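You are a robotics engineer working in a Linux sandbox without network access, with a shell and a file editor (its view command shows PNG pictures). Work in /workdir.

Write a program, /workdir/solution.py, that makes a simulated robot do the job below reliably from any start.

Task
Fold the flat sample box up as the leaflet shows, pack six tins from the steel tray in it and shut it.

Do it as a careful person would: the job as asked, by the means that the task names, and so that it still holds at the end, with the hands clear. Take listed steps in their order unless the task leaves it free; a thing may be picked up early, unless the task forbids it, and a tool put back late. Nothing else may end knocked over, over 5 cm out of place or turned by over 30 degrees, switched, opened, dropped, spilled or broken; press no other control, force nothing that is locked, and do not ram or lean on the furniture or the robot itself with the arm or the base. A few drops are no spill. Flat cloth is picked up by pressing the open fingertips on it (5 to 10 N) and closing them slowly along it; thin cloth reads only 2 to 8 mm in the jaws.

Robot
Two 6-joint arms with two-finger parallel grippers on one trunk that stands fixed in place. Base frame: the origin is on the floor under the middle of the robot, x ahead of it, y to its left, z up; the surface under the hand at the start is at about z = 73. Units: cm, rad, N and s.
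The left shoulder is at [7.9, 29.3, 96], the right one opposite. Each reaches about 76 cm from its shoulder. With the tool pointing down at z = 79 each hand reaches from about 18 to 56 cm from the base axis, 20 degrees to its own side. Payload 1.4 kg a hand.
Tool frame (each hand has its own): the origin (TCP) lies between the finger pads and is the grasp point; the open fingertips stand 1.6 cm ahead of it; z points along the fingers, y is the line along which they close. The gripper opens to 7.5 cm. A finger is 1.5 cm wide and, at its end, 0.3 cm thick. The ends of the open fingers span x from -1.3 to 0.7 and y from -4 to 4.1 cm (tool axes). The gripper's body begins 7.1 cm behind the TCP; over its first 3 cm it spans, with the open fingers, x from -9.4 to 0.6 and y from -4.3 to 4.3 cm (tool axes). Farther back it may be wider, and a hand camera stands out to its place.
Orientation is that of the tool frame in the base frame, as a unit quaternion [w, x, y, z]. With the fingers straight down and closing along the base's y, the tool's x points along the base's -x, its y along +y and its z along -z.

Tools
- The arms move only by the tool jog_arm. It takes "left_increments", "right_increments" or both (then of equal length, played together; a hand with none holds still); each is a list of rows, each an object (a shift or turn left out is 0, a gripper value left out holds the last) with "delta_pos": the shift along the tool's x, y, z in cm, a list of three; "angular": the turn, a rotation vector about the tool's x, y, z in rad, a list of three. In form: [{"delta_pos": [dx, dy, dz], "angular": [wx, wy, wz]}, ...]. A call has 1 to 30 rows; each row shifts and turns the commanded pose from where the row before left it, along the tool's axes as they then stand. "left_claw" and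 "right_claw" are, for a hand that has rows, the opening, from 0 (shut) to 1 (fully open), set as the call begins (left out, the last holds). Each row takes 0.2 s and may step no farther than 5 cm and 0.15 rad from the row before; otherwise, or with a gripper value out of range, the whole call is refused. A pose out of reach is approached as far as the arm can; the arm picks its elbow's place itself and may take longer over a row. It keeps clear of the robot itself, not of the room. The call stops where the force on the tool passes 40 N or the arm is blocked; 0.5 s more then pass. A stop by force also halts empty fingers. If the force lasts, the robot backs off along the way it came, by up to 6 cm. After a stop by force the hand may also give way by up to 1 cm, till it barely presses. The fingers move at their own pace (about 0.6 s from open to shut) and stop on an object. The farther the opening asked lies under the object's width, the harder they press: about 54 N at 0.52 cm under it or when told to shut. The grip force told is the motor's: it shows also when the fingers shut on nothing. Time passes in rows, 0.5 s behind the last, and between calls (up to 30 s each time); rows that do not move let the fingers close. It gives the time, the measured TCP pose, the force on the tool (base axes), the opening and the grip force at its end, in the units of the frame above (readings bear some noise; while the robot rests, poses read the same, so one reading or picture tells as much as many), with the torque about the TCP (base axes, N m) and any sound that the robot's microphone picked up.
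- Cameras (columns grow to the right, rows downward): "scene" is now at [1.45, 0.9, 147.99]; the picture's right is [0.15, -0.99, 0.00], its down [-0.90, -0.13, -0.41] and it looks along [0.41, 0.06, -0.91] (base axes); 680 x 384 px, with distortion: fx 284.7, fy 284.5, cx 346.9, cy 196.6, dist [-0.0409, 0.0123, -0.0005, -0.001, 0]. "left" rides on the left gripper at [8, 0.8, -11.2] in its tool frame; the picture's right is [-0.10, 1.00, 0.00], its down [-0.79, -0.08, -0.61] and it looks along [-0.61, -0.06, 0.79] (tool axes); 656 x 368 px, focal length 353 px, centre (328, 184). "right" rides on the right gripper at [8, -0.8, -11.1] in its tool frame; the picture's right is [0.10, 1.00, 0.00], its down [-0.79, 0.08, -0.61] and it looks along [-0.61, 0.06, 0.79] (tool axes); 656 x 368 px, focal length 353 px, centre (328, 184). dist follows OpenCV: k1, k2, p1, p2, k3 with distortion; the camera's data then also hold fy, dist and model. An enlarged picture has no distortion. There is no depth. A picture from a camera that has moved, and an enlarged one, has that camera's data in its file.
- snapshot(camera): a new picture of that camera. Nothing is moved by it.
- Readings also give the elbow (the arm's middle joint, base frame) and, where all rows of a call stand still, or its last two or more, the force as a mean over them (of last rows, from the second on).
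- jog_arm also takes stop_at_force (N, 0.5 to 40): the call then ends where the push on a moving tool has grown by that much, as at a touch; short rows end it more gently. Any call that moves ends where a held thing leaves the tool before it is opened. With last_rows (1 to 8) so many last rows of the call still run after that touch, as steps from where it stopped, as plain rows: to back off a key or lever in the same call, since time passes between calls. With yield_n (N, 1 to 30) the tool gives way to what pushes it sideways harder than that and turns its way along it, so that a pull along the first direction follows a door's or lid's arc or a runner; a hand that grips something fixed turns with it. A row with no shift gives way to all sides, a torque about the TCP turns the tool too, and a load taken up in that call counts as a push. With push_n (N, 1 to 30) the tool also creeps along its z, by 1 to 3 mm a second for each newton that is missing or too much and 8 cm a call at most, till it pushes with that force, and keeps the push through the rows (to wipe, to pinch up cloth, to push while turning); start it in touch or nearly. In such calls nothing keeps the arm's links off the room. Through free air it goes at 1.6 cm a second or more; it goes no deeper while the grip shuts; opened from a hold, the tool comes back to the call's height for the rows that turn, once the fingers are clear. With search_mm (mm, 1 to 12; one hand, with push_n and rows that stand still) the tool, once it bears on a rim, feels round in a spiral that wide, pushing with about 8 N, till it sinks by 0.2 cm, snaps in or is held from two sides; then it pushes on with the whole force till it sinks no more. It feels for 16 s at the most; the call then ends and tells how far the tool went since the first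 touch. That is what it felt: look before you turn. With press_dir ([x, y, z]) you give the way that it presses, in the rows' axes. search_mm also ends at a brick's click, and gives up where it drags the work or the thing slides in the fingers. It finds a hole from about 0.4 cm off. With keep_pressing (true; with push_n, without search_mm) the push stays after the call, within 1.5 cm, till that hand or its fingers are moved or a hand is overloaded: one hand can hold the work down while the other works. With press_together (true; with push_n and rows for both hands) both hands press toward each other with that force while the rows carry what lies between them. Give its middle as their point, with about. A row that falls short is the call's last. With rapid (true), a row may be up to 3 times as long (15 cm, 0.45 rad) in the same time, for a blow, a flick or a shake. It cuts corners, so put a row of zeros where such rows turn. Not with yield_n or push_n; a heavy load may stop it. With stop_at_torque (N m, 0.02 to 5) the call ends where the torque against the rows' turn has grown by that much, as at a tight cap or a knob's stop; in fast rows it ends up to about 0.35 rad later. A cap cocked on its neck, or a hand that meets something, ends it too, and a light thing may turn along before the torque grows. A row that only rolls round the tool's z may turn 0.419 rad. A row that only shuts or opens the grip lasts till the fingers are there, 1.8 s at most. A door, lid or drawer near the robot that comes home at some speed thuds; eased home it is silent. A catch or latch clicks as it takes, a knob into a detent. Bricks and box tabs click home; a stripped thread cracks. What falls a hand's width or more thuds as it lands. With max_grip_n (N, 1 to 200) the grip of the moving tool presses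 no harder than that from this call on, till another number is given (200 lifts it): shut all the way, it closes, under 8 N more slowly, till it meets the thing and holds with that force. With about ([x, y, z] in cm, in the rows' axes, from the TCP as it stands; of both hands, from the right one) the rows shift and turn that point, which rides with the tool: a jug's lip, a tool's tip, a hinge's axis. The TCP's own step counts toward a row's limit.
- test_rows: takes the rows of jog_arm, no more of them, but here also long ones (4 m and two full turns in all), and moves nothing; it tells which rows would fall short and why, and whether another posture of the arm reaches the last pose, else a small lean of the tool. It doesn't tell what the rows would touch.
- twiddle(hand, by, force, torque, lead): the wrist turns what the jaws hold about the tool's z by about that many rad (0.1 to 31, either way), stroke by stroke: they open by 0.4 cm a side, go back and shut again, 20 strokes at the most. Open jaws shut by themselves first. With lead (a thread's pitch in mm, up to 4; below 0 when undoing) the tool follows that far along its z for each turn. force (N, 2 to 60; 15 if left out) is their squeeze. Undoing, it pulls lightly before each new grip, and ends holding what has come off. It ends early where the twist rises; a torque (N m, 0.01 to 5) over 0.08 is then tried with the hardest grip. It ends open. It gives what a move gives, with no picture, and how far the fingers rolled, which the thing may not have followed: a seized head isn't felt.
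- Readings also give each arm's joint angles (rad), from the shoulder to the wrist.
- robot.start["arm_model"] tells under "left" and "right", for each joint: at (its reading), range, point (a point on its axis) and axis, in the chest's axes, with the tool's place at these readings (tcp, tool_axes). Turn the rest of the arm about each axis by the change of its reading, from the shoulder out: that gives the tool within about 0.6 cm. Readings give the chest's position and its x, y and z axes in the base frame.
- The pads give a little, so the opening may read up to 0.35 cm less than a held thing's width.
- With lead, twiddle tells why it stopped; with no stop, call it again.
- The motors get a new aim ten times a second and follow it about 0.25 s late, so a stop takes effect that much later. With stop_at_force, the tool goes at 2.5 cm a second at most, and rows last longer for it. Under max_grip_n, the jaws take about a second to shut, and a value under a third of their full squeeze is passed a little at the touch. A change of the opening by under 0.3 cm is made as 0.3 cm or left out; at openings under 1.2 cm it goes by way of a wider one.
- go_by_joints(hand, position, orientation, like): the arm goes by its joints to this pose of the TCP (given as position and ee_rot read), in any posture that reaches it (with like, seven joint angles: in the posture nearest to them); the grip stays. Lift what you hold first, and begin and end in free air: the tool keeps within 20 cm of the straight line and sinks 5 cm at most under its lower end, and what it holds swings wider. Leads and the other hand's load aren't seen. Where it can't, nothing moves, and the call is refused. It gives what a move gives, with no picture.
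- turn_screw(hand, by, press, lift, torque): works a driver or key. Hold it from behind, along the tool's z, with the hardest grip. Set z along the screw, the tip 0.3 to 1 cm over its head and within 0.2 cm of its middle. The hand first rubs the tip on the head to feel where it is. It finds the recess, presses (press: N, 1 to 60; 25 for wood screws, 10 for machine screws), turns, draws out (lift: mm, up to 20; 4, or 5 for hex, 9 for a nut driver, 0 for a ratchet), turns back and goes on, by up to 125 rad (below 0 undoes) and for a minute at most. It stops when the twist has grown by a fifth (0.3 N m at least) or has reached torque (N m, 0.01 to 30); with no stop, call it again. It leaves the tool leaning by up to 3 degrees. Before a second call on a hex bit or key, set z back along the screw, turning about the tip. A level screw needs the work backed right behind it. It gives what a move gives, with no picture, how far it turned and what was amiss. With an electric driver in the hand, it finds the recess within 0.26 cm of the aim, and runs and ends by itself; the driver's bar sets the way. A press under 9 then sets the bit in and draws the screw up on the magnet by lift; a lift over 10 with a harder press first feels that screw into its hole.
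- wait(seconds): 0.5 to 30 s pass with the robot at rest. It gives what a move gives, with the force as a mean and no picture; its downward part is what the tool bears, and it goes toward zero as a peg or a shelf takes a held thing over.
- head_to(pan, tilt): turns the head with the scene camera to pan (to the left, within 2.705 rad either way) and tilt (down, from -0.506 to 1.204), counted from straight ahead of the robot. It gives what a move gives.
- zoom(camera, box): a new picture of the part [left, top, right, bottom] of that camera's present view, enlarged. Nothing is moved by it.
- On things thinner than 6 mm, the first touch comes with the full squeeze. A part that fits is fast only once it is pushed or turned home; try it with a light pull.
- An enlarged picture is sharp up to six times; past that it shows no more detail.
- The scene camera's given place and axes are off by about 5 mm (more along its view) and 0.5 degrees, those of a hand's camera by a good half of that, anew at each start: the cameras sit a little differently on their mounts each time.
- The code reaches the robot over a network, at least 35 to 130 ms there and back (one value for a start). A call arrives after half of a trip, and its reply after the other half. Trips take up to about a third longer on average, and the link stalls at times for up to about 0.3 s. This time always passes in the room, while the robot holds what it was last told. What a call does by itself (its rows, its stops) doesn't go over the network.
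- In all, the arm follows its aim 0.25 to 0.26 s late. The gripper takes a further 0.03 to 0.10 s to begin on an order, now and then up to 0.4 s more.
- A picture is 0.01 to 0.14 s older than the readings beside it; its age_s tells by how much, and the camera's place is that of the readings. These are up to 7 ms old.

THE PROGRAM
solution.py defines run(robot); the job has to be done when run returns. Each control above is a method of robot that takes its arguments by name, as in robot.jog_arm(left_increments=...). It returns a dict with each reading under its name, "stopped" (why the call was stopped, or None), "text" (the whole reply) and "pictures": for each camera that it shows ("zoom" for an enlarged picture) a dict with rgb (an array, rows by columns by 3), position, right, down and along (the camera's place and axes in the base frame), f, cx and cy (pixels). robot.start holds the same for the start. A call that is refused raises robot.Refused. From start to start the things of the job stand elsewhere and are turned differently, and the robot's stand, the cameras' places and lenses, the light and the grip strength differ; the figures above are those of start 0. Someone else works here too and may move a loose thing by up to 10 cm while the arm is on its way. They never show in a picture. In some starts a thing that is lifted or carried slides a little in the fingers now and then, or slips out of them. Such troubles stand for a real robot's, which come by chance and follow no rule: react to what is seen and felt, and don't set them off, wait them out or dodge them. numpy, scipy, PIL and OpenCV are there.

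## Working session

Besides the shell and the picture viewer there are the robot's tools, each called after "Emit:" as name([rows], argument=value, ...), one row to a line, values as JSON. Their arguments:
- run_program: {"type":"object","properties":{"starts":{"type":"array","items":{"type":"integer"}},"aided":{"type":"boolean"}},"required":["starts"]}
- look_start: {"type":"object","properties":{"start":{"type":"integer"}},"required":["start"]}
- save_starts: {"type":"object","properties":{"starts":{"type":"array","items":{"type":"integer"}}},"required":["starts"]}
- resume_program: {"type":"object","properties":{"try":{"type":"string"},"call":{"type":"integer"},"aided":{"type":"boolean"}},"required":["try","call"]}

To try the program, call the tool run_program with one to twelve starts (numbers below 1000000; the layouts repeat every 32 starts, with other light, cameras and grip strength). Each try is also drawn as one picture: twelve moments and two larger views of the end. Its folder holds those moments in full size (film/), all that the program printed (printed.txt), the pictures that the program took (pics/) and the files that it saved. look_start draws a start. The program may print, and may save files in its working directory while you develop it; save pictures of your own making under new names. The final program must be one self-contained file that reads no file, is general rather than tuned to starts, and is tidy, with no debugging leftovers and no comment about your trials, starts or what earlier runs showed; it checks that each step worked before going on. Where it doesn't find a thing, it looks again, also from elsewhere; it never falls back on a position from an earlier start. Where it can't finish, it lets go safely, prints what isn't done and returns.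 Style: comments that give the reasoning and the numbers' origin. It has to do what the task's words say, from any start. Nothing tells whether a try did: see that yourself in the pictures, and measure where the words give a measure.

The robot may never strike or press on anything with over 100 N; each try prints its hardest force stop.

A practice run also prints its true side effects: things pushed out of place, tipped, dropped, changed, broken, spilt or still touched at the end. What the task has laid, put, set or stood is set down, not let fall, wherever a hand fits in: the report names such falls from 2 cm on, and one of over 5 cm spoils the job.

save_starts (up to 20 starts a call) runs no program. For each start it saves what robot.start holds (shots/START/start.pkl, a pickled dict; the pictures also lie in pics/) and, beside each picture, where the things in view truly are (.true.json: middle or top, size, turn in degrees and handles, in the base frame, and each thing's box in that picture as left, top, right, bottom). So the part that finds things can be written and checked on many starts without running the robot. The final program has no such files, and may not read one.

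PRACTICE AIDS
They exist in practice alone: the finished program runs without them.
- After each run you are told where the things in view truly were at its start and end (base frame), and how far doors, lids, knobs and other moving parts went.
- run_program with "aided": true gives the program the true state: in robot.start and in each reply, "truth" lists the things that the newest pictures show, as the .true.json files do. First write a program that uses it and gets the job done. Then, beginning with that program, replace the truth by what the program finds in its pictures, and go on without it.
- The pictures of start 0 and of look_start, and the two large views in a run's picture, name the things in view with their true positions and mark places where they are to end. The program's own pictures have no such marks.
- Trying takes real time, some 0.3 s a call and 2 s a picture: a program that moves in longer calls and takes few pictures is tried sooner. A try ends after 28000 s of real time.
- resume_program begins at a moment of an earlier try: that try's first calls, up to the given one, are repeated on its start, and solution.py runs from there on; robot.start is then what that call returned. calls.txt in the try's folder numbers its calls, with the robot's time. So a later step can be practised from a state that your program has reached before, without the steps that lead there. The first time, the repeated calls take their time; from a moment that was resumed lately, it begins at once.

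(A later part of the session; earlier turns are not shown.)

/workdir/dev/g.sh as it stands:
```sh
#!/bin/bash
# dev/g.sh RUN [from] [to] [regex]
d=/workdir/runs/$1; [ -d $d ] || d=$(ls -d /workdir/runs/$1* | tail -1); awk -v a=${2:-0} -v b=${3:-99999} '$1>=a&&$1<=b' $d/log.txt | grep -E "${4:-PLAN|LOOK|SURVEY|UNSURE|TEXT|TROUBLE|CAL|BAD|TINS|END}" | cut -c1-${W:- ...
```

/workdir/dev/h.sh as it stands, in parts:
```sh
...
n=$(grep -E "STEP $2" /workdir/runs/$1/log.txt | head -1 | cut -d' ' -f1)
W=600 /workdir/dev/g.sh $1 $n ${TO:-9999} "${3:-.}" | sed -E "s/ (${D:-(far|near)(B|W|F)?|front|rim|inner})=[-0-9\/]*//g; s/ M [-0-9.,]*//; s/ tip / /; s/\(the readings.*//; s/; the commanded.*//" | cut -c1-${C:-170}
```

Emit:
resume_program(try="069_start48", call=835, aided=true)

```text
start 48: the program ran to its end; ended at 1583 s after 302 calls; force stops 0; side effects: none; picture: runs/071_start48/film.png
truly, at the start (base frame, cm): flat sample box middle [37.0, -8.8, 73.1], turned 172.0 degrees; tin middle [48.2, 33.6, 74.5], turned -41.0 degrees; flat sample box inside top [36.9, -9.0, 73.3], turned 172.0 degrees; tin middle [40.6, 32.7, 74.5], turned -87.0 degrees; tin middle [49.1, 26.1, 74.5], turned -18.0 degrees; tin middle [34.0, 24.2, 74.5], turned -110.0 degrees; tin middle [33.1, 31.8, 74.5], turned -133.0 degrees; tin middle [41.6, 25.1, 74.5], turned -64.0 degrees; flat sample box right front ear middle [26.4, 3.0, 73.1], turned to -0.0 degrees (shut 90.0, open 0.0); flat sample box right side middle [25.0, -7.1, 73.1], turned to 0.0 degrees (shut 90.0, open 0.0); steel tray middle [41.1, 28.9, 73.6], turned -83.0 degrees; flat sample box front wall middle [38.4, 1.2, 73.1], turned to -0.0 degrees (shut 90.0, open 0.0); flat sample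 box wall top middle [38.8, 4.0, 73.1], turned to -0.0 degrees (shut 90.0, open 0.0); flat sample box inner wall middle [39.2, 6.7, 73.1], turned to -0.0 degrees (shut 90.0, open 0.0); flat sample box right back ear middle [23.5, -17.1, 73.1], turned to 0.0 degrees (shut 90.0, open 0.0); flat sample box back wall middle [35.5, -18.9, 73.1], turned to -0.0 degrees (shut 90.0, open 0.0)
truly, at the end (base frame, cm): flat sample box middle [33.0, -16.7, 73.1], turned 173.0 degrees; tin middle [26.7, -11.4, 74.4], turned -50.0 degrees; steel tray middle [41.1, 28.9, 73.6], turned -83.0 degrees; flat sample box back wall middle [32.1, -24.4, 75.6], turned to 86.9 degrees (shut 90.0, open 0.0); flat sample box right back ear middle [25.3, -23.2, 75.6], turned to 89.4 degrees (shut 90.0, open 0.0); flat sample box lid middle [33.0, -17.5, 78.8], turned to 86.9 degrees (shut 90.0, open 0.0); flat sample box left lid wing middle [42.0, -18.0, 77.0], turned to 93.2 degrees (shut 90.0, open 0.0); flat sample box right lid wing middle [23.8, -15.9, 77.0], turned to 87.6 degrees (shut 90.0, open 0.0); flat sample box left side middle [42.7, -17.8, 75.6], turned to 89.5 degrees (shut 90.0, open 0.0); flat sample box right side middle [23.4, -15.5, 75.6], turned to 89.2 degrees (shut 90.0, open 0.0); flat sample box lid flap middle [33.8, -10.2, 77.6], turned to 90.9 degrees (shut 90.0, open 0.0); flat sample box wall top middle [33.9, -9.4, 78.1], turned to 90.0 degrees (shut 90.0, open 0.0); flat sample box inner wall middle [33.9, -9.8, 75.6], turned to 89.2 degrees (shut 90.0, open 0.0); flat sample box front wall middle [34.0, -9.0, 75.6], turned to 89.4 degrees (shut 90.0, open 0.0); flat sample box right front ear middle [27.2, -8.6, 75.6], turned to 89.6 degrees (shut 90.0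, open 0.0)
truly, parts that move: flat sample box right front ear turns from 90 (shut) to 0 (open) degrees: -0 at the start, -0 to 90 on the way, 89.6 at the end; flat sample box right side turns from 90 (shut) to 0 (open) degrees: 0 at the start, 0 to 89.7 on the way, 89.2 at the end; flat sample box front wall turns from 90 (shut) to 0 (open) degrees: -0 at the start, -0 to 90.5 on the way, 89.4 at the end; flat sample box wall top turns from 90 (shut) to 0 (open) degrees: -0 at the start, -0 to 93.9 on the way, 90 at the end; flat sample box inner wall turns from 90 (shut) to 0 (open) degrees: -0 at the start, -0 to 89.2 on the way, 89.2 at the end; flat sample box right back ear turns from 90 (shut) to 0 (open) degrees: 0 at the start, 0 to 91.2 on the way, 89.4 at the end; flat sample box back wall turns from 90 (shut) to 0 (open) degrees: -0 at the start, -0 to 90.5 on the way, 86.9 at the end; flat sample box lid flap turns from 90 (shut) to 0 (open) degrees: 46.2 at the start, 46.2 to 111.5 on the way, 90.9 at the end
While shutting the lid: the box is not as it was.
While shutting the lid: the box is not as it was.
While shutting the lid: the card has jammed.
While shutting the lid: the card has jammed.
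While shutting the lid: nothing to press on.
While shutting the lid: nothing to press on.
While shutting the lid: nothing to press on.
Failed at shutting the lid. Not done: shutting the lid.
```

```bash
cd /workdir; W=200 dev/g.sh 071_start48 835 1000 . | sed -E "s/ (far|near)(B|W|F)?=[-0-9\/]*//g; s/ (front|rim|inner)=[-0-9\/]*//g; s/ M [-0-9.,]*//" | head -120
```

```text
835 STEP shutting the lid t=1285 real=1
835 PLAN right m-0.7 z 0.5,0.7,-0.5 | at 3,8,7 z -0.1,-0.7,-0.7 | left m0.0 z 0.3,-0.2,-1.0
836 l tip 3.0,7.6,8.2 z -0.06,-0.65,-0.75 e -0.0,0.5,-0.3 F -3,3,2 w 0.0 38
837 check l 63/78 w0/315 s52 box 40.8,-22.2,5.9 39.1,-22.1,5.0 back=39 flap=47/46
838 l tip 3.0,7.5,5.6 z -0.06,-0.66,-0.75 e -0.1,0.4,-0.4 F 4,-4,-2 w 0.0 37
839 l tip 3.0,7.4,5.2 z -0.06,-0.67,-0.74 e -0.1,0.3,0.1 F -2,2,6 w 0.0 38
840 l tip 3.6,10.5,1.5 z -0.01,-0.52,-0.86 e 0.2,0.1,-0.2 F 1,-0,1 w 0.0 38
841 l tip 3.3,10.7,1.0 z -0.01,-0.51,-0.86 e 0.1,0.3,-0.1 F -1,1,3 w 0.0 38
842 l tip 3.3,10.8,0.6 z -0.01,-0.51,-0.86 e -0.0,0.4,-0.2 F -0,0,2 w 0.0 38
843 l tip 3.2,10.9,0.2 z -0.02,-0.51,-0.86 e -0.0,0.4,-0.2 F -5,5,2 w 0.0 38
844 l tip 3.1,10.9,0.1 z -0.02,-0.51,-0.86 e -0.2,0.4,0.1 F -1,2,6 w 0.0 38
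845 l tip 3.0,10.8,0.0 z -0.03,-0.52,-0.86 e -0.1,0.3,0.4 F -4,6,10 w 0.0 38
846 r tip -4.6,-23.2,10.2 z 0.50,0.67,-0.55 e -0.4,0.2,-0.0 F 2,-3,-1 w 0.0 37
847 check r 26/32 w5/31 s16 box 40.4,-22.0,5.7 39.1,-22.2,5.0 back=37 flap=47/46
848 r tip -2.9,-21.1,6.4 z 0.50,0.68,-0.54 e -0.4,-0.1,-0.0 F 0,-1,1 w 0.0 38
849 r tip -2.4,-15.2,10.9 z 0.50,0.68,-0.54 e -0.3,-0.1,-0.4 F 2,-5,-2 w 0.0 38
850 r tip -2.6,-10.9,13.3 z 0.50,0.68,-0.54 e -0.3,-0.0,-0.2 F 3,-6,-2 w 0.0 38
851 r tip -2.4,-5.8,13.6 z 0.50,0.67,-0.54 e -0.1,0.0,-0.1 F 3,-4,-1 w 0.0 38
852 r tip -2.5,-3.4,12.4 z 0.50,0.60,-0.62 e -0.1,0.1,-0.1 F 3,-5,-1 w 0.0 38
853 r tip -2.7,-1.7,10.8 z 0.49,0.55,-0.67 e -0.3,-0.0,-0.3 F 1,-4,-2 w 0.0 38
854 l tip 3.5,13.5,6.7 z -0.05,-0.65,-0.76 e 0.1,0.6,-0.7 F 7,-5,-3 w 0.0 38
854 SPY back=63 lid=1 far wing=96 37.5,-15.7,79.0
855 r tip -2.4,-0.9,9.5 z 0.50,0.50,-0.71 e -0.2,-0.4,-0.4 F 1,-5,0 w 0.0 38
855 SPY back=82 lid=1 far wing=96 37.6,-15.4,78.3
856 l tip -1.9,14.3,7.0 z 0.27,-0.10,-0.96 e 0.2,1.8,-0.8 F 2,6,-1 w 0.0 38
856 SPY back=90 lid=0 far wing=96 34.9,-16.2,77.9
857 l tip -2.4,13.6,7.9 z 0.25,-0.12,-0.96 e -0.3,1.1,-0.0 F -2,12,-0 w 0.0 37
857 SPY back=90 lid=0 far wing=96 34.7,-16.4,78.3
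858 check l BAD 3/10 w74/78 s-39 box 40.4,-22.0,5.7 34.7,-16.4,4.0 back=89/90 lid=59/0 flap=47 nearW
858 TROUBLE the box is not as it was ['shut_lid', 'close_lid', 'close', 'check']
859 r tip -2.0,-2.6,8.6 z 0.51,0.41,-0.75 e 0.0,-0.6,-0.4 F -3,-3,1 w 0.0 38
860 r tip -4.1,-4.0,12.9 z 0.51,0.42,-0.75 e -0.0,-0.4,-0.3 F 1,-1,-1 w 0.0 38
861 l tip -2.9,11.4,8.5 z 0.24,-0.21,-0.95 e -0.4,-0.6,0.3 F 3,-2,-1 w 0.0 38
862 l tip -3.5,11.6,13.6 z 0.24,-0.24,-0.94 e -0.1,-0.9,0.4 F 0,-0,-2 w 0.0 37
863 l tip -3.8,60.2,22.0 z -0.00,-0.06,-1.00 e 0.5,-0.5,-2.3 F 2,-1,1 w 0.0 38
864 l tip -4.4,60.8,24.4 z -0.00,-0.01,-1.00 e -0.0,-0.0,0.0 F 0,-0,-3 w 0.0 38
865 r tip -10.8,-22.8,24.6 z -0.01,0.00,-1.00 e -0.1,0.2,0.2 F 1,-1,1 w 0.0 37
867 SURVEY  173/183 w18/501 s154 r80 box 34.8,-13.8,-4.9 33.3,-13.7,-5.0 back=43/43 flap=47/46
867 TINS 6 edge 21.0 tray 42,29,7 stand ['56,-50,88,7'] loose 0 packed ['5.3,2.6', '-5.8,2.5', '-5.5,-3.3', '4.9,-3.0', '0.2,2.4', '-0.7,-3.2']
867 STEP shutting the lid t=1334 real=110
867 PLAN right m0.2 z 0.0,0.7,-0.7 | at -0,8,7 z 0.0,-0.5,-0.9 | left m0.4 z 0.0,-0.2,-1.0
868 l tip -0.8,6.6,8.9 z 0.04,-0.50,-0.87 e -0.6,-0.1,0.3 F -1,2,2 w 0.0 38
869 l tip -0.2,6.8,8.6 z 0.05,-0.50,-0.87 e -0.0,0.1,-0.1 F -4,2,1 w 0.0 38
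870 check l 40/42 w20/112 s28 box 34.9,-13.7,-4.9 33.3,-13.7,-5.0 back=43 flap=47/46
871 l tip -0.1,6.6,6.2 z 0.05,-0.50,-0.86 e 0.0,-0.1,0.0 F -1,0,2 w 0.0 38
872 l tip -0.1,6.7,5.4 z 0.05,-0.50,-0.87 e 0.1,-0.0,0.1 F 1,-0,3 w 0.0 38
873 l tip -0.2,6.4,5.5 z 0.04,-0.51,-0.86 e -0.0,-0.2,0.4 F 1,0,5 w 0.0 38
874 l tip -0.2,6.2,5.3 z 0.04,-0.53,-0.85 e 0.0,-0.5,0.7 F -1,3,7 w 0.0 37
875 l tip -0.1,6.7,5.0 z 0.05,-0.51,-0.86 e 0.8,-3.2,3.0 F -1,0,18 w 0.0 38
876 r tip -0.3,-22.5,12.4 z -0.01,0.70,-0.71 e -0.3,0.0,0.2 F -1,2,0 w 0.0 38
877 check r 16/19 w7/27 s9 box 34.8,-14.6,-5.9 33.3,-13.9,-5.0 back=42 flap=47/46
878 r tip -0.3,-20.0,7.9 z -0.00,0.70,-0.71 e -0.4,0.1,0.1 F -3,1,2 w 0.0 38
879 r tip 0.1,-14.5,11.5 z -0.00,0.71,-0.71 e -0.3,0.0,-0.1 F 5,-3,-2 w 0.0 39
880 r tip 0.2,-10.3,13.2 z 0.00,0.70,-0.71 e -0.2,-0.0,-0.2 F -0,-2,-1 w 0.0 38
881 r tip 0.1,-5.7,13.3 z -0.00,0.70,-0.72 e -0.1,-0.0,-0.2 F 4,-3,-0 w 0.0 38
882 r tip -0.1,-3.3,12.2 z 0.01,0.64,-0.77 e -0.2,-0.1,-0.2 F 2,-3,1 w 0.0 37
883 r tip -0.2,-1.5,10.9 z -0.01,0.60,-0.80 e -0.3,-0.2,-0.0 F -5,-3,1 w 0.0 38
884 l tip -0.0,13.5,7.2 z 0.05,-0.50,-0.86 e 0.2,-0.1,-0.1 F 5,-2,-2 w 0.0 38
884 SPY back=90 lid=40 flap=46 near wing=95 far wing=96 33.3,-13.8,73.1
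885 r tip -0.0,0.1,9.5 z -0.01,0.58,-0.82 e -0.3,0.3,0.3 F -2,-1,3 w 0.0 38
885 SPY back=90 lid=54 flap=46 near wing=95 far wing=96 33.4,-13.6,73.1
886 l tip 0.2,12.4,8.0 z 0.00,-0.19,-0.98 e 0.2,-0.1,0.1 F -0,-0,-0 w 0.0 38
886 SPY back=90 lid=54 flap=46 near wing=95 far wing=96 33.4,-13.6,73.1
887 check l BAD 18/25 w28/72 s-1 box 34.8,-14.6,-5.9 33.4,-13.6,-5.0 back=89/90 lid=59/54 flap=47/46 nearW
887 TROUBLE the box is not as it was ['shut_lid', 'close_lid', 'close', 'check']
888 r tip -0.0,0.3,9.6 z -0.01,0.58,-0.82 e -0.1,0.2,0.0 F -1,-2,0 w 0.0 38
889 r tip 0.1,-1.8,13.8 z -0.01,0.57,-0.82 e 0.1,0.2,-0.2 F -1,0,-2 w 0.0 38
890 l tip 0.3,12.4,8.0 z -0.00,-0.19,-0.98 e 0.1,0.0,-0.0 F -3,2,-0 w 0.0 38
891 l tip 0.4,13.0,12.6 z -0.00,-0.19,-0.98 e 0.2,-0.1,-0.4 F -3,1,-3 w 0.0 37
892 l tip -10.2,51.8,24.1 z 0.00,-0.01,-1.00 e 0.0,-0.0,-0.3 F 4,1,1 w 0.0 37
893 r tip 0.3,-31.3,24.5 z -0.01,0.00,-1.00 e -0.2,0.2,0.1 F -5,2,-3 w 0.0 38
895 SURVEY  168/183 w15/377 s143 r-82 box 35.1,-12.6,-3.0 33.6,-12.6,-3.0 back=50/48 lid=24/28 flap=48/46 nea
895 TINS 6 edge 21.0 tray 42,29,7 stand ['57,-50,89,6'] loose 0 packed ['5.3,2.6', '-5.8,2.5', '-5.5,-3.3', '4.9,-3.0', '0.2,2.4', '-0.7,-3.2']
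895 STEP shutting the lid t=1376 real=195
895 PLAN right m1.1 z -0.0,0.7,-0.7 | at 6,7,7 z -0.2,-0.4,-0.9 | left m0.6 z 0.0,-0.2,-1.0
896 l tip 5.9,6.9,8.6 z -0.22,-0.45,-0.86 e 0.1,0.2,-0.1 F -6,3,1 w 0.0 37
897 check l 27/28 w15/79 s18 box 35.4,-12.7,-2.9 33.6,-12.6,-3.0 back=50 lid=24 flap=48
898 l tip 5.9,6.8,6.2 z -0.23,-0.45,-0.86 e 0.0,0.1,-0.0 F -8,4,2 w 0.0 37
899 l tip 5.8,6.7,5.6 z -0.23,-0.45,-0.86 e -0.0,-0.0,0.3 F -1,1,4 w 0.0 38
900 l tip 5.8,6.5,5.5 z -0.24,-0.47,-0.85 e -0.0,-0.2,0.9 F -3,4,7 w 0.0 38
901 l tip 5.9,6.8,5.1 z -0.23,-0.45,-0.86 e -0.6,-2.4,3.2 F -2,1,18 w 0.0 38
902 r tip -0.1,-17.2,16.5 z -0.00,0.70,-0.71 e -0.1,-0.0,0.1 F -2,1,1 w 0.0 37
903 check r 16/17 w5/73 s11 box 35.3,-13.3,-4.3 33.6,-12.6,-3.0 back=49 lid=24/27 flap=49/46
904 r tip -0.1,-14.6,12.0 z -0.00,0.70,-0.71 e -0.2,0.1,-0.0 F -3,0,2 w 0.0 38
905 r tip 0.1,-10.9,12.9 z -0.01,0.70,-0.71 e -0.1,-0.0,-0.1 F 3,-3,-1 w 0.0 39
906 r tip -0.1,-7.7,13.4 z 0.01,0.71,-0.70 e -0.2,0.0,-0.1 F 4,-3,-2 w 0.0 38
907 r tip 0.1,-4.7,13.1 z -0.00,0.68,-0.73 e -0.1,0.1,0.0 F 7,-2,-2 w 0.0 38
908 r tip -0.0,-3.0,12.4 z -0.00,0.64,-0.77 e -0.2,0.2,0.2 F 0,-0,0 w 0.0 38
909 r tip 0.1,-1.5,10.8 z 0.00,0.60,-0.80 e -0.2,0.2,0.1 F -5,-1,1 w 0.0 38
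910 l tip 5.7,13.4,7.2 z -0.22,-0.46,-0.86 e 0.0,-0.1,-0.1 F -4,1,-0 w 0.0 38
910 SPY back=88 lid=45 flap=46 near wing=95 far wing=96 33.6,-12.6,73.1
911 r tip -0.0,-0.4,9.3 z 0.00,0.56,-0.83 e -0.3,0.2,0.2 F -4,-2,2 w 0.0 38
911 SPY back=90 lid=55 flap=46 near wing=95 far wing=96 33.6,-12.6,73.1
912 l tip -0.0,12.3,7.8 z -0.01,-0.18,-0.98 e -0.0,-0.2,-0.1 F 7,-5,-1 w 0.0 38
912 SPY back=90 lid=55 flap=46 near wing=95 far wing=96 33.6,-12.6,73.1
913 check l 15/17 w6/72 s10 box 35.3,-13.4,-2.9 33.6,-12.6,-3.0 back=88/90 lid=58/55 flap=49/46
914 r tip -0.1,0.1,8.5 z -0.00,0.56,-0.83 e -0.3,0.3,0.2 F -4,-2,3 w 0.0 38
914 SPY back=90 lid=61 flap=46 near wing=95 far wing=96 33.6,-12.6,73.1
915 l tip 0.1,9.8,8.0 z -0.00,-0.19,-0.98 e 0.1,-0.2,0.1 F -4,4,-0 w 0.0 38
915 SPY back=90 lid=61 flap=46 near wing=95 far wing=96 33.6,-12.6,73.1
916 l tip 0.1,9.5,7.7 z 0.00,-0.14,-0.99 e 0.2,0.9,-0.0 F -4,7,0 w 0.0 38
916 SPY back=90 lid=61 flap=51 near wing=95 far wing=96 33.6,-12.6,73.1
917 l tip -0.0,9.1,7.5 z 0.01,-0.14,-0.99 e 0.1,1.5,-0.3 F 4,2,0 w 0.0 38
917 SPY back=90 lid=61 flap=57 near wing=95 far wing=96 33.5,-12.6,73.1
918 l tip -0.1,8.4,6.8 z 0.01,-0.14,-0.99 e 0.0,2.2,-0.5 F -4,11,-2 w 0.0 37
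918 SPY back=90 lid=61 flap=72 near wing=95 far wing=96 33.5,-12.6,73.1
919 l tip -0.1,8.0,6.7 z -0.00,-0.15,-0.99 e -0.1,2.6,-0.8 F 5,4,-4 w 0.0 38
919 SPY back=90 lid=60 flap=79 near wing=95 far wing=96 33.5,-12.6,73.1
920 l tip -0.2,6.9,6.6 z -0.01,-0.18,-0.98 e -0.2,2.5,-0.7 F 1,4,-6 w 0.0 37
920 SPY back=90 lid=59 flap=102 near wing=95 far wing=96 33.5,-12.6,73.1
921 l tip -0.1,5.7,6.6 z -0.02,-0.19,-0.98 e -0.3,2.1,-0.4 F 1,6,-2 w 0.0 38
921 SPY back=89 lid=61 flap=112 near wing=95 far wing=96 33.5,-12.6,73.1
922 r tip -0.2,0.2,8.2 z -0.00,0.55,-0.83 e -0.5,0.0,0.5 F 1,-7,12 w 0.0 38
922 l tip -0.1,6.4,5.9 z -0.00,-0.17,-0.99 e -0.5,2.3,-0.4 F 2,6,-2 w 0.0 38
922 SPY back=89 lid=65 flap=106 near wing=95 far wing=96 33.5,-12.6,73.1
923 r tip -0.1,0.3,7.2 z 0.00,0.52,-0.85 e -0.6,-0.1,0.5 F 0,-6,9 w 0.0 38
923 l tip -0.1,6.4,5.7 z -0.00,-0.17,-0.99 e -0.5,2.4,-0.6 F 1,6,-1 w 0.0 38
923 SPY back=86 lid=77 flap=103 near wing=95 far wing=96 33.5,-12.7,73.1
924 r tip -0.1,0.4,6.8 z -0.01,0.52,-0.86 e -0.7,-0.2,0.7 F 1,-11,17 w 0.0 38
924 l tip -0.0,6.5,5.7 z 0.00,-0.16,-0.99 e -0.6,2.7,-0.8 F 0,7,-3 w 0.0 37
```

```bash
cd /workdir; f() { sed -E "s/ (far|near)(B|W|F)?=[-0-9\/]*//g; s/ (front|rim|inner)=[-0-9\/]*//g; s/ M [-0-9.,]*//; s/ near wing.*far wing=[0-9]*//"; }; W=200 dev/g.sh 071_start48 924 1010 . | f | head -90; echo; W=200 dev/g.sh 070_start48 835 850 . | f
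```

```text
924 r tip -0.1,0.4,6.8 z -0.01,0.52,-0.86 e -0.7,-0.2,0.7 F 1,-11,17 w 0.0 38
924 l tip -0.0,6.5,5.7 z 0.00,-0.16,-0.99 e -0.6,2.7,-0.8 F 0,7,-3 w 0.0 37
924 SPY back=86 lid=79 flap=102 33.5,-12.7,73.1
925 r tip -0.1,0.5,6.7 z -0.01,0.52,-0.86 e -0.8,-0.3,0.9 F -1,-13,22 w 0.0 38
925 SPY back=87 lid=79 flap=102 33.5,-12.7,73.1
926 r tip -0.4,0.6,6.4 z -0.01,0.51,-0.86 e -1.1,-0.3,1.2 F 1,-19,31 w 0.0 38
926 SPY back=88 lid=78 flap=101 33.5,-12.7,73.1
926 TROUBLE the card has jammed ['shut_lid', 'close_lid', 'close', 'lead']
927 r tip -0.2,0.6,6.8 z -0.00,0.51,-0.86 e 0.1,-0.0,0.4 F 0,-6,12 w 0.0 38
928 r tip -0.4,-1.1,10.8 z -0.02,0.49,-0.87 e -0.1,0.1,-0.2 F 1,0,-2 w 0.0 38
929 l tip 0.5,4.2,6.3 z 0.02,-0.26,-0.97 e 0.1,0.1,0.0 F 2,-2,1 w 0.0 38
930 l tip 0.6,4.9,11.1 z 0.02,-0.26,-0.96 e 0.1,-0.2,-0.1 F 7,-6,-2 w 0.0 37
931 l tip -7.8,50.8,23.9 z 0.00,-0.01,-1.00 e 0.0,-0.2,-0.5 F -0,-1,-2 w 0.0 38
932 r tip -1.9,-32.9,24.4 z -0.01,-0.00,-1.00 e -0.2,-0.1,-0.0 F -0,-0,-3 w 0.0 38
934 SURVEY  165/171 w26/292 s145 r-68 box 34.8,-17.0,-5.6 33.2,-16.9,-6.0 back=48/50 lid=48/45 flap=55/59 nea
934 TINS 6 edge 21.0 tray 42,29,7 stand ['57,-50,88,6'] loose 0 packed ['5.3,2.6', '-5.8,2.5', '-5.5,-3.3', '4.9,-3.0', '0.2,2.4', '-0.7,-3.2']
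934 STEP shutting the lid t=1433 real=352
934 PLAN right m-0.2 z -0.0,0.7,-0.7 | at -0,8,7 z 0.0,-0.5,-0.9 | left m1.0 z 0.0,-0.2,-1.0
935 l tip 0.0,6.8,8.6 z 0.05,-0.50,-0.86 e 0.2,0.1,0.0 F -5,2,1 w 0.0 38
936 check l 52/55 w23/122 s38 box 34.8,-16.9,-5.6 33.2,-16.9,-6.0 back=48 lid=47/45 flap=55/59 nearW
937 l tip 0.1,6.8,6.4 z 0.05,-0.50,-0.86 e 0.2,-0.0,0.3 F 1,-0,2 w 0.0 38
938 l tip 0.0,6.7,5.6 z 0.05,-0.50,-0.86 e 0.2,0.0,0.1 F -1,-0,2 w 0.0 38
939 l tip -0.1,6.5,5.5 z 0.05,-0.51,-0.86 e 0.1,-0.2,0.5 F 0,2,5 w 0.0 38
940 l tip -0.0,6.2,5.4 z 0.05,-0.53,-0.85 e 0.1,-0.5,0.8 F -1,1,8 w 0.0 38
941 l tip -0.0,6.6,5.0 z 0.05,-0.51,-0.86 e 1.0,-3.4,3.2 F -0,0,17 w 0.0 37
942 r tip -0.2,-14.0,16.8 z -0.00,0.70,-0.71 e -0.2,0.1,0.0 F 0,-0,1 w 0.0 38
943 check r 19/19 w12/93 s11 box 34.4,-17.4,-6.6 33.2,-17.2,-6.0 back=47 lid=48/44 flap=56/59
944 r tip -0.2,-11.5,12.4 z -0.00,0.70,-0.71 e -0.3,0.1,0.1 F 1,0,0 w 0.0 38
945 r tip 0.2,-7.6,12.5 z -0.00,0.68,-0.73 e -0.1,0.0,-0.0 F 5,-3,-1 w 0.0 38
946 r tip 0.0,-4.4,12.2 z -0.00,0.65,-0.76 e -0.1,0.1,-0.0 F 5,-2,-1 w 0.0 38
947 r tip 0.1,-1.7,11.1 z 0.00,0.60,-0.80 e -0.1,0.1,0.0 F 2,-1,0 w 0.0 38
948 r tip 0.0,-1.6,11.1 z 0.00,0.60,-0.80 e -0.1,0.2,0.0 F -3,-1,1 w 0.0 38
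949 r tip 0.1,-1.5,11.0 z 0.00,0.60,-0.80 e -0.1,0.1,0.2 F -1,-1,2 w 0.0 38
950 l tip 0.2,13.2,7.2 z 0.06,-0.50,-0.86 e 0.1,-0.1,-0.1 F 2,-2,-1 w 0.0 38
950 SPY back=79 lid=59 flap=59 33.2,-17.2,73.1
951 r tip -0.0,-0.3,9.4 z -0.00,0.57,-0.82 e -0.1,0.3,0.4 F 0,0,4 w 0.0 38
951 SPY back=83 lid=65 flap=59 33.2,-17.2,73.1
952 l tip 0.2,12.2,7.8 z -0.00,-0.19,-0.98 e 0.2,-0.1,0.2 F -4,3,-1 w 0.0 38
952 SPY back=83 lid=65 flap=59 33.2,-17.2,73.1
953 check l BAD 8/22 w46/77 s-27 box 34.4,-17.4,-6.6 33.2,-17.2,-6.0 back=89/83 lid=59/65 flap=56/59 nearW
954 r tip -0.0,-0.2,8.8 z -0.00,0.56,-0.83 e -0.1,0.1,0.3 F 1,-2,2 w 0.0 38
954 SPY back=84 lid=68 flap=59 33.2,-17.2,73.1
955 l tip 0.2,9.6,7.7 z -0.00,-0.19,-0.98 e 0.3,-0.1,0.1 F -8,6,1 w 0.0 38
955 SPY back=84 lid=68 flap=59 33.2,-17.2,73.1
956 l tip -0.0,8.3,7.6 z 0.00,-0.17,-0.99 e 0.2,-0.0,0.2 F -7,7,0 w 0.0 38
956 SPY back=84 lid=68 flap=59 33.2,-17.2,73.1
957 l tip -0.0,7.7,6.8 z -0.00,-0.16,-0.99 e 0.2,0.2,0.1 F 5,-3,1 w 0.0 37
957 SPY back=84 lid=69 flap=72 33.2,-17.2,73.1
958 l tip -0.0,7.2,6.4 z -0.01,-0.16,-0.99 e 0.1,0.5,0.0 F -7,9,-1 w 0.0 38
958 SPY back=84 lid=69 flap=80 33.2,-17.2,73.1
959 l tip -0.0,6.5,6.0 z -0.00,-0.16,-0.99 e -0.0,0.8,-0.2 F 7,-4,-0 w 0.0 37
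959 SPY back=84 lid=69 flap=91 33.2,-17.2,73.1
960 r tip -0.0,0.1,8.4 z 0.00,0.55,-0.84 e -0.2,0.1,0.3 F 3,-4,5 w 0.0 38
960 l tip -0.1,6.6,5.7 z 0.00,-0.15,-0.99 e -0.1,1.3,-0.3 F 2,3,-3 w 0.0 38
960 SPY back=85 lid=70 flap=91 33.2,-17.2,73.1
961 r tip 0.0,0.4,7.7 z -0.00,0.53,-0.85 e -0.2,0.2,0.3 F -2,-1,4 w 0.0 38
961 l tip -0.0,6.1,5.8 z 0.00,-0.17,-0.98 e -0.1,1.2,-0.4 F 7,-5,-3 w 0.0 38
961 SPY back=86 lid=76 flap=101 33.2,-17.2,73.1
962 r tip 0.0,0.5,7.0 z 0.00,0.51,-0.86 e -0.2,0.2,0.3 F 0,-3,7 w 0.0 38
962 l tip -0.0,6.1,5.8 z -0.00,-0.18,-0.98 e -0.1,1.1,-0.4 F 8,-4,-2 w 0.0 38
962 SPY back=86 lid=80 flap=98 33.1,-17.4,73.1
963 r tip 0.0,0.5,6.9 z 0.00,0.51,-0.86 e -0.2,0.2,0.3 F -2,-2,5 w 0.0 38
963 SPY back=86 lid=80 flap=98 33.1,-17.4,73.1
964 r tip -0.0,0.6,6.7 z -0.00,0.51,-0.86 e -0.3,0.2,0.6 F -1,-7,15 w 0.0 38
964 SPY back=87 lid=81 flap=99 33.1,-17.4,73.1
965 r tip 0.0,0.6,6.6 z -0.00,0.51,-0.86 e -0.3,0.2,0.8 F 0,-9,18 w 0.0 38
965 SPY back=87 lid=83 flap=98 33.1,-17.4,73.1
966 l tip 0.2,10.1,8.7 z 0.00,-0.18,-0.98 e 0.2,-0.1,-0.2 F 6,-4,0 w 0.0 38
966 SPY back=87 lid=85 flap=92 33.1,-17.6,73.1
967 r tip -0.2,1.4,5.9 z -0.01,0.54,-0.84 e -0.4,0.9,1.3 F -1,-8,23 w 0.0 38
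967 SPY back=88 lid=85 flap=93 33.1,-16.8,73.1
968 r tip -0.3,1.4,5.7 z -0.02,0.55,-0.84 e -0.7,1.5,2.0 F 1,-7,27 w 0.0 38
968 SPY back=89 lid=84 flap=93 33.1,-16.8,73.1
968 TROUBLE the card has jammed ['shut_lid', 'close_lid', 'close', 'lead']
969 r tip -0.2,1.7,6.1 z -0.02,0.56,-0.83 e 0.2,0.3,0.4 F 3,-3,6 w 0.0 37
970 r tip -0.4,-0.4,10.2 z -0.03,0.54,-0.84 e -0.2,0.2,-0.1 F 1,1,-2 w 0.0 38
971 l tip 0.3,10.0,8.8 z 0.00,-0.19,-0.98 e 0.2,-0.0,0.0 F -5,2,-0 w 0.0 38
972 l tip 0.5,10.7,13.4 z 0.00,-0.19,-0.98 e 0.3,0.0,-0.3 F -1,-0,-1 w 0.0 38
973 l tip -10.3,54.5,24.0 z -0.00,-0.01,-1.00 e 0.4,-0.0,-0.4 F 4,3,1 w 0.0 38
974 r tip 0.9,-28.4,24.4 z -0.01,0.00,-1.00 e -0.1,0.3,-0.0 F 1,0,-2 w 0.0 38
976 SURVEY  60/73 w8/168 s46 r33 box 34.6,-16.7,-6.5 33.0,-16.7,-7.0 back=89/87 lid=73/85 flap=78/92 nearB
976 TINS 6 edge 21.0 tray 42,29,7 stand ['56,-49,88,6'] loose 0 packed ['5.3,2.6', '-5.8,2.5', '-5.5,-3.3', '4.9,-3.0', '0.2,2.4', '-0.7,-3.2']
976 STEP shutting the lid t=1493 real=489
976 PLAN left | at -3,4,11 z 0.0,0.0,-1.0
977 l tip -2.8,3.8,12.3 z -0.00,-0.01,-1.00 e 0.2,-0.1,0.2 F -7,8,-1 w 0.0 37
978 check l BAD 5/7 w13/113 s-2 box 34.6,-16.7,-6.5 33.0,-16.7,-7.0 back=89/87 lid=73/85 flap=78/92
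979 l tip -2.9,3.8,9.9 z -0.00,-0.02,-1.00 e 0.1,-0.1,0.3 F -1,0,2 w 0.0 38
980 l tip -2.8,3.8,9.1 z -0.00,-0.01,-1.00 e 0.1,-0.1,0.3 F -2,1,2 w 0.0 38
981 l tip -2.9,3.7,8.6 z -0.00,-0.01,-1.00 e 0.1,-0.2,0.3 F -0,0,1 w 0.0 38
982 l tip -2.8,3.7,8.2 z -0.00,-0.02,-1.00 e 0.1,-0.2,0.3 F -0,-0,1 w 0.0 38

835 STEP shutting the lid t=1285 real=1780
835 PLAN right m-0.7 z 0.5,0.7,-0.5 | at 3,8,7 z -0.1,-0.7,-0.7 | left m-0.1 z 0.3,-0.2,-1.0
836 l tip 3.0,7.6,8.1 z -0.06,-0.65,-0.76 e -0.1,0.5,-0.4 F -6,5,1 w 0.0 38
837 check l 63/77 w0/319 s52 box 40.9,-22.2,5.9 39.1,-22.1,5.0 back=39 flap=47/46
838 l tip 3.1,7.6,5.9 z -0.06,-0.65,-0.75 e -0.0,0.4,-0.1 F -1,-0,2 w 0.0 37
839 l tip 3.0,7.4,5.2 z -0.06,-0.67,-0.74 e -0.1,0.3,0.1 F 0,0,5 w 0.0 38
840 l tip 2.9,7.1,5.2 z -0.08,-0.68,-0.73 e -0.1,0.1,0.7 F -3,6,7 w 0.0 38
841 l tip 3.0,7.6,4.7 z -0.07,-0.66,-0.75 e -0.0,-2.7,3.4 F 0,-0,19 w 0.0 38
842 r tip -4.4,-23.2,10.2 z 0.50,0.67,-0.55 e -0.1,0.1,-0.0 F 1,2,2 w 0.0 38
843 check r 29/37 w5/30 s19 box 40.8,-22.4,5.3 39.2,-22.2,5.0 back=38 flap=46/46
844 r tip -3.0,-20.9,6.2 z 0.49,0.68,-0.55 e -0.4,0.0,-0.1 F -0,-1,1 w 0.0 38
845 r tip -2.5,-15.4,10.9 z 0.49,0.68,-0.54 e -0.4,-0.2,-0.3 F 2,-4,-2 w 0.0 38
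846 r tip -2.3,-10.8,12.9 z 0.50,0.68,-0.54 e -0.1,-0.1,-0.4 F 1,-4,-1 w 0.0 38
847 r tip -2.5,-5.9,13.5 z 0.50,0.67,-0.54 e 0.1,-0.0,-0.2 F 2,-5,-2 w 0.0 38
848 r tip -2.5,-3.7,12.3 z 0.50,0.60,-0.62 e 0.1,-0.3,-0.2 F 4,-5,-1 w 0.0 38
849 r tip -2.5,-1.6,10.9 z 0.50,0.55,-0.67 e 0.1,-0.2,-0.2 F 2,-4,-1 w 0.0 38
850 l tip 2.9,13.6,6.8 z -0.05,-0.65,-0.76 e -0.2,0.4,-0.5 F 7,-5,-2 w 0.0 38
850 SPY back=90 lid=43 flap=46 near wing=95 39.1,-22.2,73.1
```

```bash
cd /workdir; cat dev/src/e_world.py
```

```text
# ---------------------------------------------------------------- what is where
TABLE_Z = 73.0
HANDS = ("left", "right")


def blocks(**sizes):
    ends = np.cumsum(list(sizes.values()))
    return {name: np.arange(end - size, end) for (name, size), end in zip(sizes.items(), ends)}


# The state, in cm and degrees. A joint truly stands at its reading plus a fixed
# offset plus a small play that changes as it moves; a mount is a camera's error.
SLOT = blocks(box=6, creases=len(CREASES), scene_mount=6, left_offset=6, left_play=6, left_mount=6,
              right_offset=6, right_play=6, right_mount=6)
SLOT.update({name: SLOT["creases"][[k]] for k, name in enumerate(CREASES)})
PLAY = np.array([0.12, 0.12, 0.15, 0.3, 0.3, 0.2])
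SLACK = np.array([0.5, 1, 1.5, 2, 1, 1])  # what the play now and then comes to
# The hand cameras' places in their tool frames; the pictures' own are noisy.
LENS = {hand: frame(Rotation.from_matrix(np.array([[0.098 * s, -0.787, -0.609], [0.995, 0.078 * s, 0.059 * s],
                                                   [0, -0.612, 0.791]])).as_matrix(), [8.0, -0.79 * s, -11.2])
        for hand, s in SIGN.items()}


def carried_by(crease):
    """For each panel: does it turn with this crease?"""
    def hangs(name):
        return name is not None and (name == crease or hangs(NET[name].parent))
    return np.array([hangs(name) for name in NET])


CARRIED = {name: carried_by(name) for name in CREASES}


def twists(pose_of, x, slots):
    """How a pose moves (shift at the origin, turn) per unit of each of these state values."""
    back, result = inverse(pose_of(x)), []
    for k in slots:
        nudged = x.copy()
        nudged[k] += 1e-4
        d = (pose_of(nudged) @ back) / 1e-4
        result.append([*d[:3, 3], d[2, 1], d[0, 2], d[1, 0]])
    return np.array(result).T


class World:
    """A Kalman filter over the box, its creases, and the errors of arms and cameras."""

    def __init__(self):
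        spread = np.zeros(SLOT["right_mount"][-1] + 1)
        spread[SLOT["box"]] = 1
        spread[SLOT["creases"]] = 0.3
        spread[SLOT["scene_mount"]] = [0.5, 0.5, 0.8, 0.5, 0.5, 0.5]
        for hand in HANDS:
            spread[SLOT[hand + "_offset"]] = [1.0, 1.3, 1.5, 3.0, 2.0, 2.0]
            spread[SLOT[hand + "_play"]] = PLAY
            spread[SLOT[hand + "_mount"]] = [0.2, 0.2, 0.25, 0.3, 0.3, 0.3]
        self.x, self.cov = np.zeros(len(spread)), np.diag(spread ** 2)
        self.joints, self.opening = {}, {}
        self.locked = ()  # creases that can no longer move

    def assume(self, name, value, spread):
        """Forget what was known of a part of the state, and take this instead."""
        slots = SLOT[name]
        self.cov[slots, :] = self.cov[:, slots] = 0
        self.cov[slots, slots] = np.square(spread)
        self.x[slots] = value

    def doubt(self, name, spread):
        self.cov[SLOT[name], SLOT[name]] += np.square(spread)

    def put_box(self, pose, shift):
        """The box lies on the table within about shift cm of this pose."""
        self.assume("box", [*pose[:2, 3], 0, 0, 0, deg(yaw_of(pose))], [shift, shift, 0.03, 0.1, 0.1, 1 + 2.5 * shift])

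    def supposing(self, shape, pose=None, shift=0.6, wander=3.0):
        """A copy in which some creases are about at the angles of shape, and the box about at pose.

        The other folded creases may have wandered by so many degrees, as they do whenever the card is handled.
        """
        world = copy(self)
        world.x, world.cov = self.x.copy(), self.cov.copy()
        for name, angle in self.angles().items():
            if name in self.locked:
                continue
            if name in shape:
                world.assume(name, shape[name], 2.5 if name in ("rim", "inner") else 5)
            else:
                k = SLOT[name][0]
                world.cov[k, k] = max(world.cov[k, k], (wander if abs(angle) > 3 else 0.3) ** 2)
        if pose is not None:
            world.put_box(pose, shift)
        return world

    def locking(self, shape):
        """A copy in which some creases are at the angles of shape for good."""
        world = self.supposing({})
        for name, angle in shape.items():
            world.assume(name, angle, 0.5)
        world.locked = tuple(shape)
        return world

    def note_readings(self, reply):
        for hand in HANDS:
            q = np.delete(reply[hand + "_joint angles"], 2)
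            # The play is new after about half a radian of travel.
            keep = np.exp(-np.abs(q - self.joints.get(hand, q)) / 0.5)
            slots = SLOT[hand + "_play"]
            self.x[slots] *= keep
            self.cov[slots, :] *= keep[:, None]
            self.cov[:, slots] *= keep
            self.cov[slots, slots] += PLAY ** 2 * (1 - keep ** 2)
            self.joints[hand], self.opening[hand] = q, reply[hand + "_grip_width"]

    def box(self, x=None):
        b = (self.x if x is None else x)[SLOT["box"]]
        return frame(rot(Z * rad(b[5])) @ rot(rad([b[3], b[4], 0])), b[:3] + TABLE_Z * Z)

    def angles(self, x=None):
        return dict(zip(CREASES, (self.x if x is None else x)[SLOT["creases"]]))

    def frames(self, x=None):
        return panel_frames(self.angles(x), self.box(x))

    def joint_error(self, hand, q, x):
        return rad(x[SLOT[hand + "_offset"]] + x[SLOT[hand + "_play"]] + sag(hand, q))

    def true_joints(self, hand, x=None):
        return self.joints[hand] + self.joint_error(hand, self.joints[hand], self.x if x is None else x)

    def tool(self, hand, x=None):
        """Where the tool truly is."""
        return arm_chain(hand, self.true_joints(hand, x))[0]

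    def reading_for(self, hand, pose):
        """The pose to command for the tool to be truly at this one."""
        q = arm_angles(hand, pose)[0]
        return arm_chain(hand, q - self.joint_error(hand, q, self.x))[0] @ inverse(arm_chain(hand, q)[0]) @ pose

    def pose_for(self, hand, reading):
        q = arm_angles(hand, reading)[0]
        return arm_chain(hand, q + self.joint_error(hand, q, self.x))[0] @ inverse(arm_chain(hand, q)[0]) @ reading

    def camera(self, view, x=None):
        x = self.x if x is None else x
        mount = x[SLOT[view.camera + "_mount"]]
        if view.camera == "scene":
            return frame(rot(rad(mount[3:])) @ view.pose[:3, :3], view.pose[:3, 3] + mount[:3])
        return self.tool(view.camera, x) @ LENS[view.camera] @ frame(rot(rad(mount[3:])), mount[:3])

    def view(self, camera, picture):
        """A picture taken at the last readings, with the arms masked out."""
        view = View(camera, picture)
        pose = self.camera(view)
        for hand in HANDS:
            pieces = arm_pieces(hand, self.true_joints(hand), self.opening[hand])
            for piece in pieces[:5] if hand == camera else pieces:
                view.hide(piece, pose, grow=12 if hand == camera else 3)
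        return view

    def edge_slopes(self, view, x, index, normal):
        """Pixels of these edge points, and how they move along their normals with the state."""
        frames, pose = self.frames(x), self.camera(view, x)
        points = place_cuts(frames, index)[0]
        pixels = view.project(points, pose)
        pull = np.column_stack([np.sum((view.project(points + 0.01 * e, pose) - pixels) * normal, 1) / 0.01 for e in (X, Y, Z)])
        wrench = np.hstack([pull, np.cross(points, pull)])
        slope = np.zeros((len(index), len(x)))
        slope[:, SLOT["box"]] = wrench @ twists(self.box, x, SLOT["box"])
        for name in CREASES:
            axis = rad(frames[name][:3, :3] @ NET[name].axis)
            twist = np.r_[np.cross(apply(frames[name], NET[name].pivot), axis), axis]
            slope[:, SLOT[name][0]] = (wrench @ twist) * CARRIED[name][CUT_PANEL[index]]
        slots = np.concatenate([SLOT[key] for key in SLOT if key.startswith(view.camera + "_")])
        slope[:, slots] = -wrench @ twists(lambda at: self.camera(view, at), x, slots)
        return pixels, slope

    def silhouette(self, view):
        """The area (square cm) of card that this view should show, and that over which its green says otherwise."""
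        pose, frames = self.camera(view), self.frames()
        pixels = np.mgrid[4:view.size[0]:8, 4:view.size[1]:8].reshape(2, -1).T
        pixels = pixels[view.shows(pixels)]
        if not len(pixels):
            return 0.0, 0.0
        table = view.onto_plane(pixels, pose, TABLE_Z)
        share = first_panel_hit(frames, pose[:3, 3], table)
        card = np.isfinite(share)
        beside = np.all(np.abs(apply(inverse(frames["floor"]), table)[:, :2] - [0, -6.5]) < [19, 30], 1)
        area = (8 * np.minimum(share, 1) * ((table - pose[:3, 3]) @ pose[:3, 2]) / view.focal[0]) ** 2
        # The lid's outside bears gold print, so card counts as missing only where no green is close by.
        green = view.green(pixels + 4.5 * np.array([*product((0, 1, -1), repeat=2)])[:, None])
        return area[card].sum(), area[np.where(card, ~green.any(0), beside & green[0])].sum()

    def fit(self, view, start=None, rounds=9):
        """Move the state till the model's cut edges lie on those seen (iterated Kalman update).

        Each edge is looked for only as far off as the state's doubt allows, and
        counts the less the farther it lies from what the others say.
        """
        x = (self.x if start is None else start).copy()
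        prior = np.linalg.inv(self.cov)
        cov = self.cov
        for turn in range(rounds):
            expected, _, normal = visible_cuts(view, self.camera(view, x), self.frames(x))
            pixels, slope = self.edge_slopes(view, x, expected, normal)
            reach = np.clip(2.5 * np.sqrt(np.sum(slope @ cov * slope, 1)) + 2.5, 3, 45)
            offset = find_edges(view, pixels, normal, reach)
            index, offset, slope, reach = (a[~np.isnan(offset)] for a in (expected, offset, slope, reach))
            step = np.zeros(len(x))
            for scale in (1.0, 0.6, 0.4, 0.3, 0.25):
                # Neighbouring points share their errors, hence a noise of as much as 1.8 pixels.
                trust = (1 + ((slope @ step - offset) / (scale * reach)) ** 2) ** (-1 if turn < 4 else -2) / 1.8 ** 2
                weight = prior + slope.T @ (slope * trust[:, None])
                step = np.linalg.solve(weight, prior @ (self.x - x) + slope.T @ (trust * offset))
            x += step
            cov = np.linalg.inv(weight) + self.cov * 0.25 ** (turn + 1) * (turn < rounds - 3)
        world = copy(self)
        world.x, world.cov = x, (cov + cov.T) / 2
        return Fit(world, view, expected, index[np.abs(slope @ step - offset) < 1.5], (x - self.x) @ prior @ (x - self.x))


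class Fit:
    """A world fitted to a view, and how well it explains that view."""

    def __init__(self, world, view, expected, found, strain):
        self.world, self.expected, self.found = world, expected, found
        self.card, self.wrong = world.silhouette(view)
        self.agrees = self.wrong < 0.15 * self.card + 5
        self.good = self.agrees and len(found) >= max(12, 0.6 * len(expected))
        self.sure = self.good and len(found) >= 0.8 * len(expected)
        self.score = len(found) - 0.7 * (len(expected) - len(found)) - 0.5 * self.wrong - 0.3 * strain

    def doubts(self, name):
        """Are most of the edges missing that this crease should bring into view?"""
        expected, found = (CARRIED[name][CUT_PANEL[index]].sum() for index in (self.expected, self.found))
        return found < 0.5 * expected - 2

    def differs(self, other):
        return np.abs(self.world.x - other.world.x)[SLOT["creases"]].max() > 12
```

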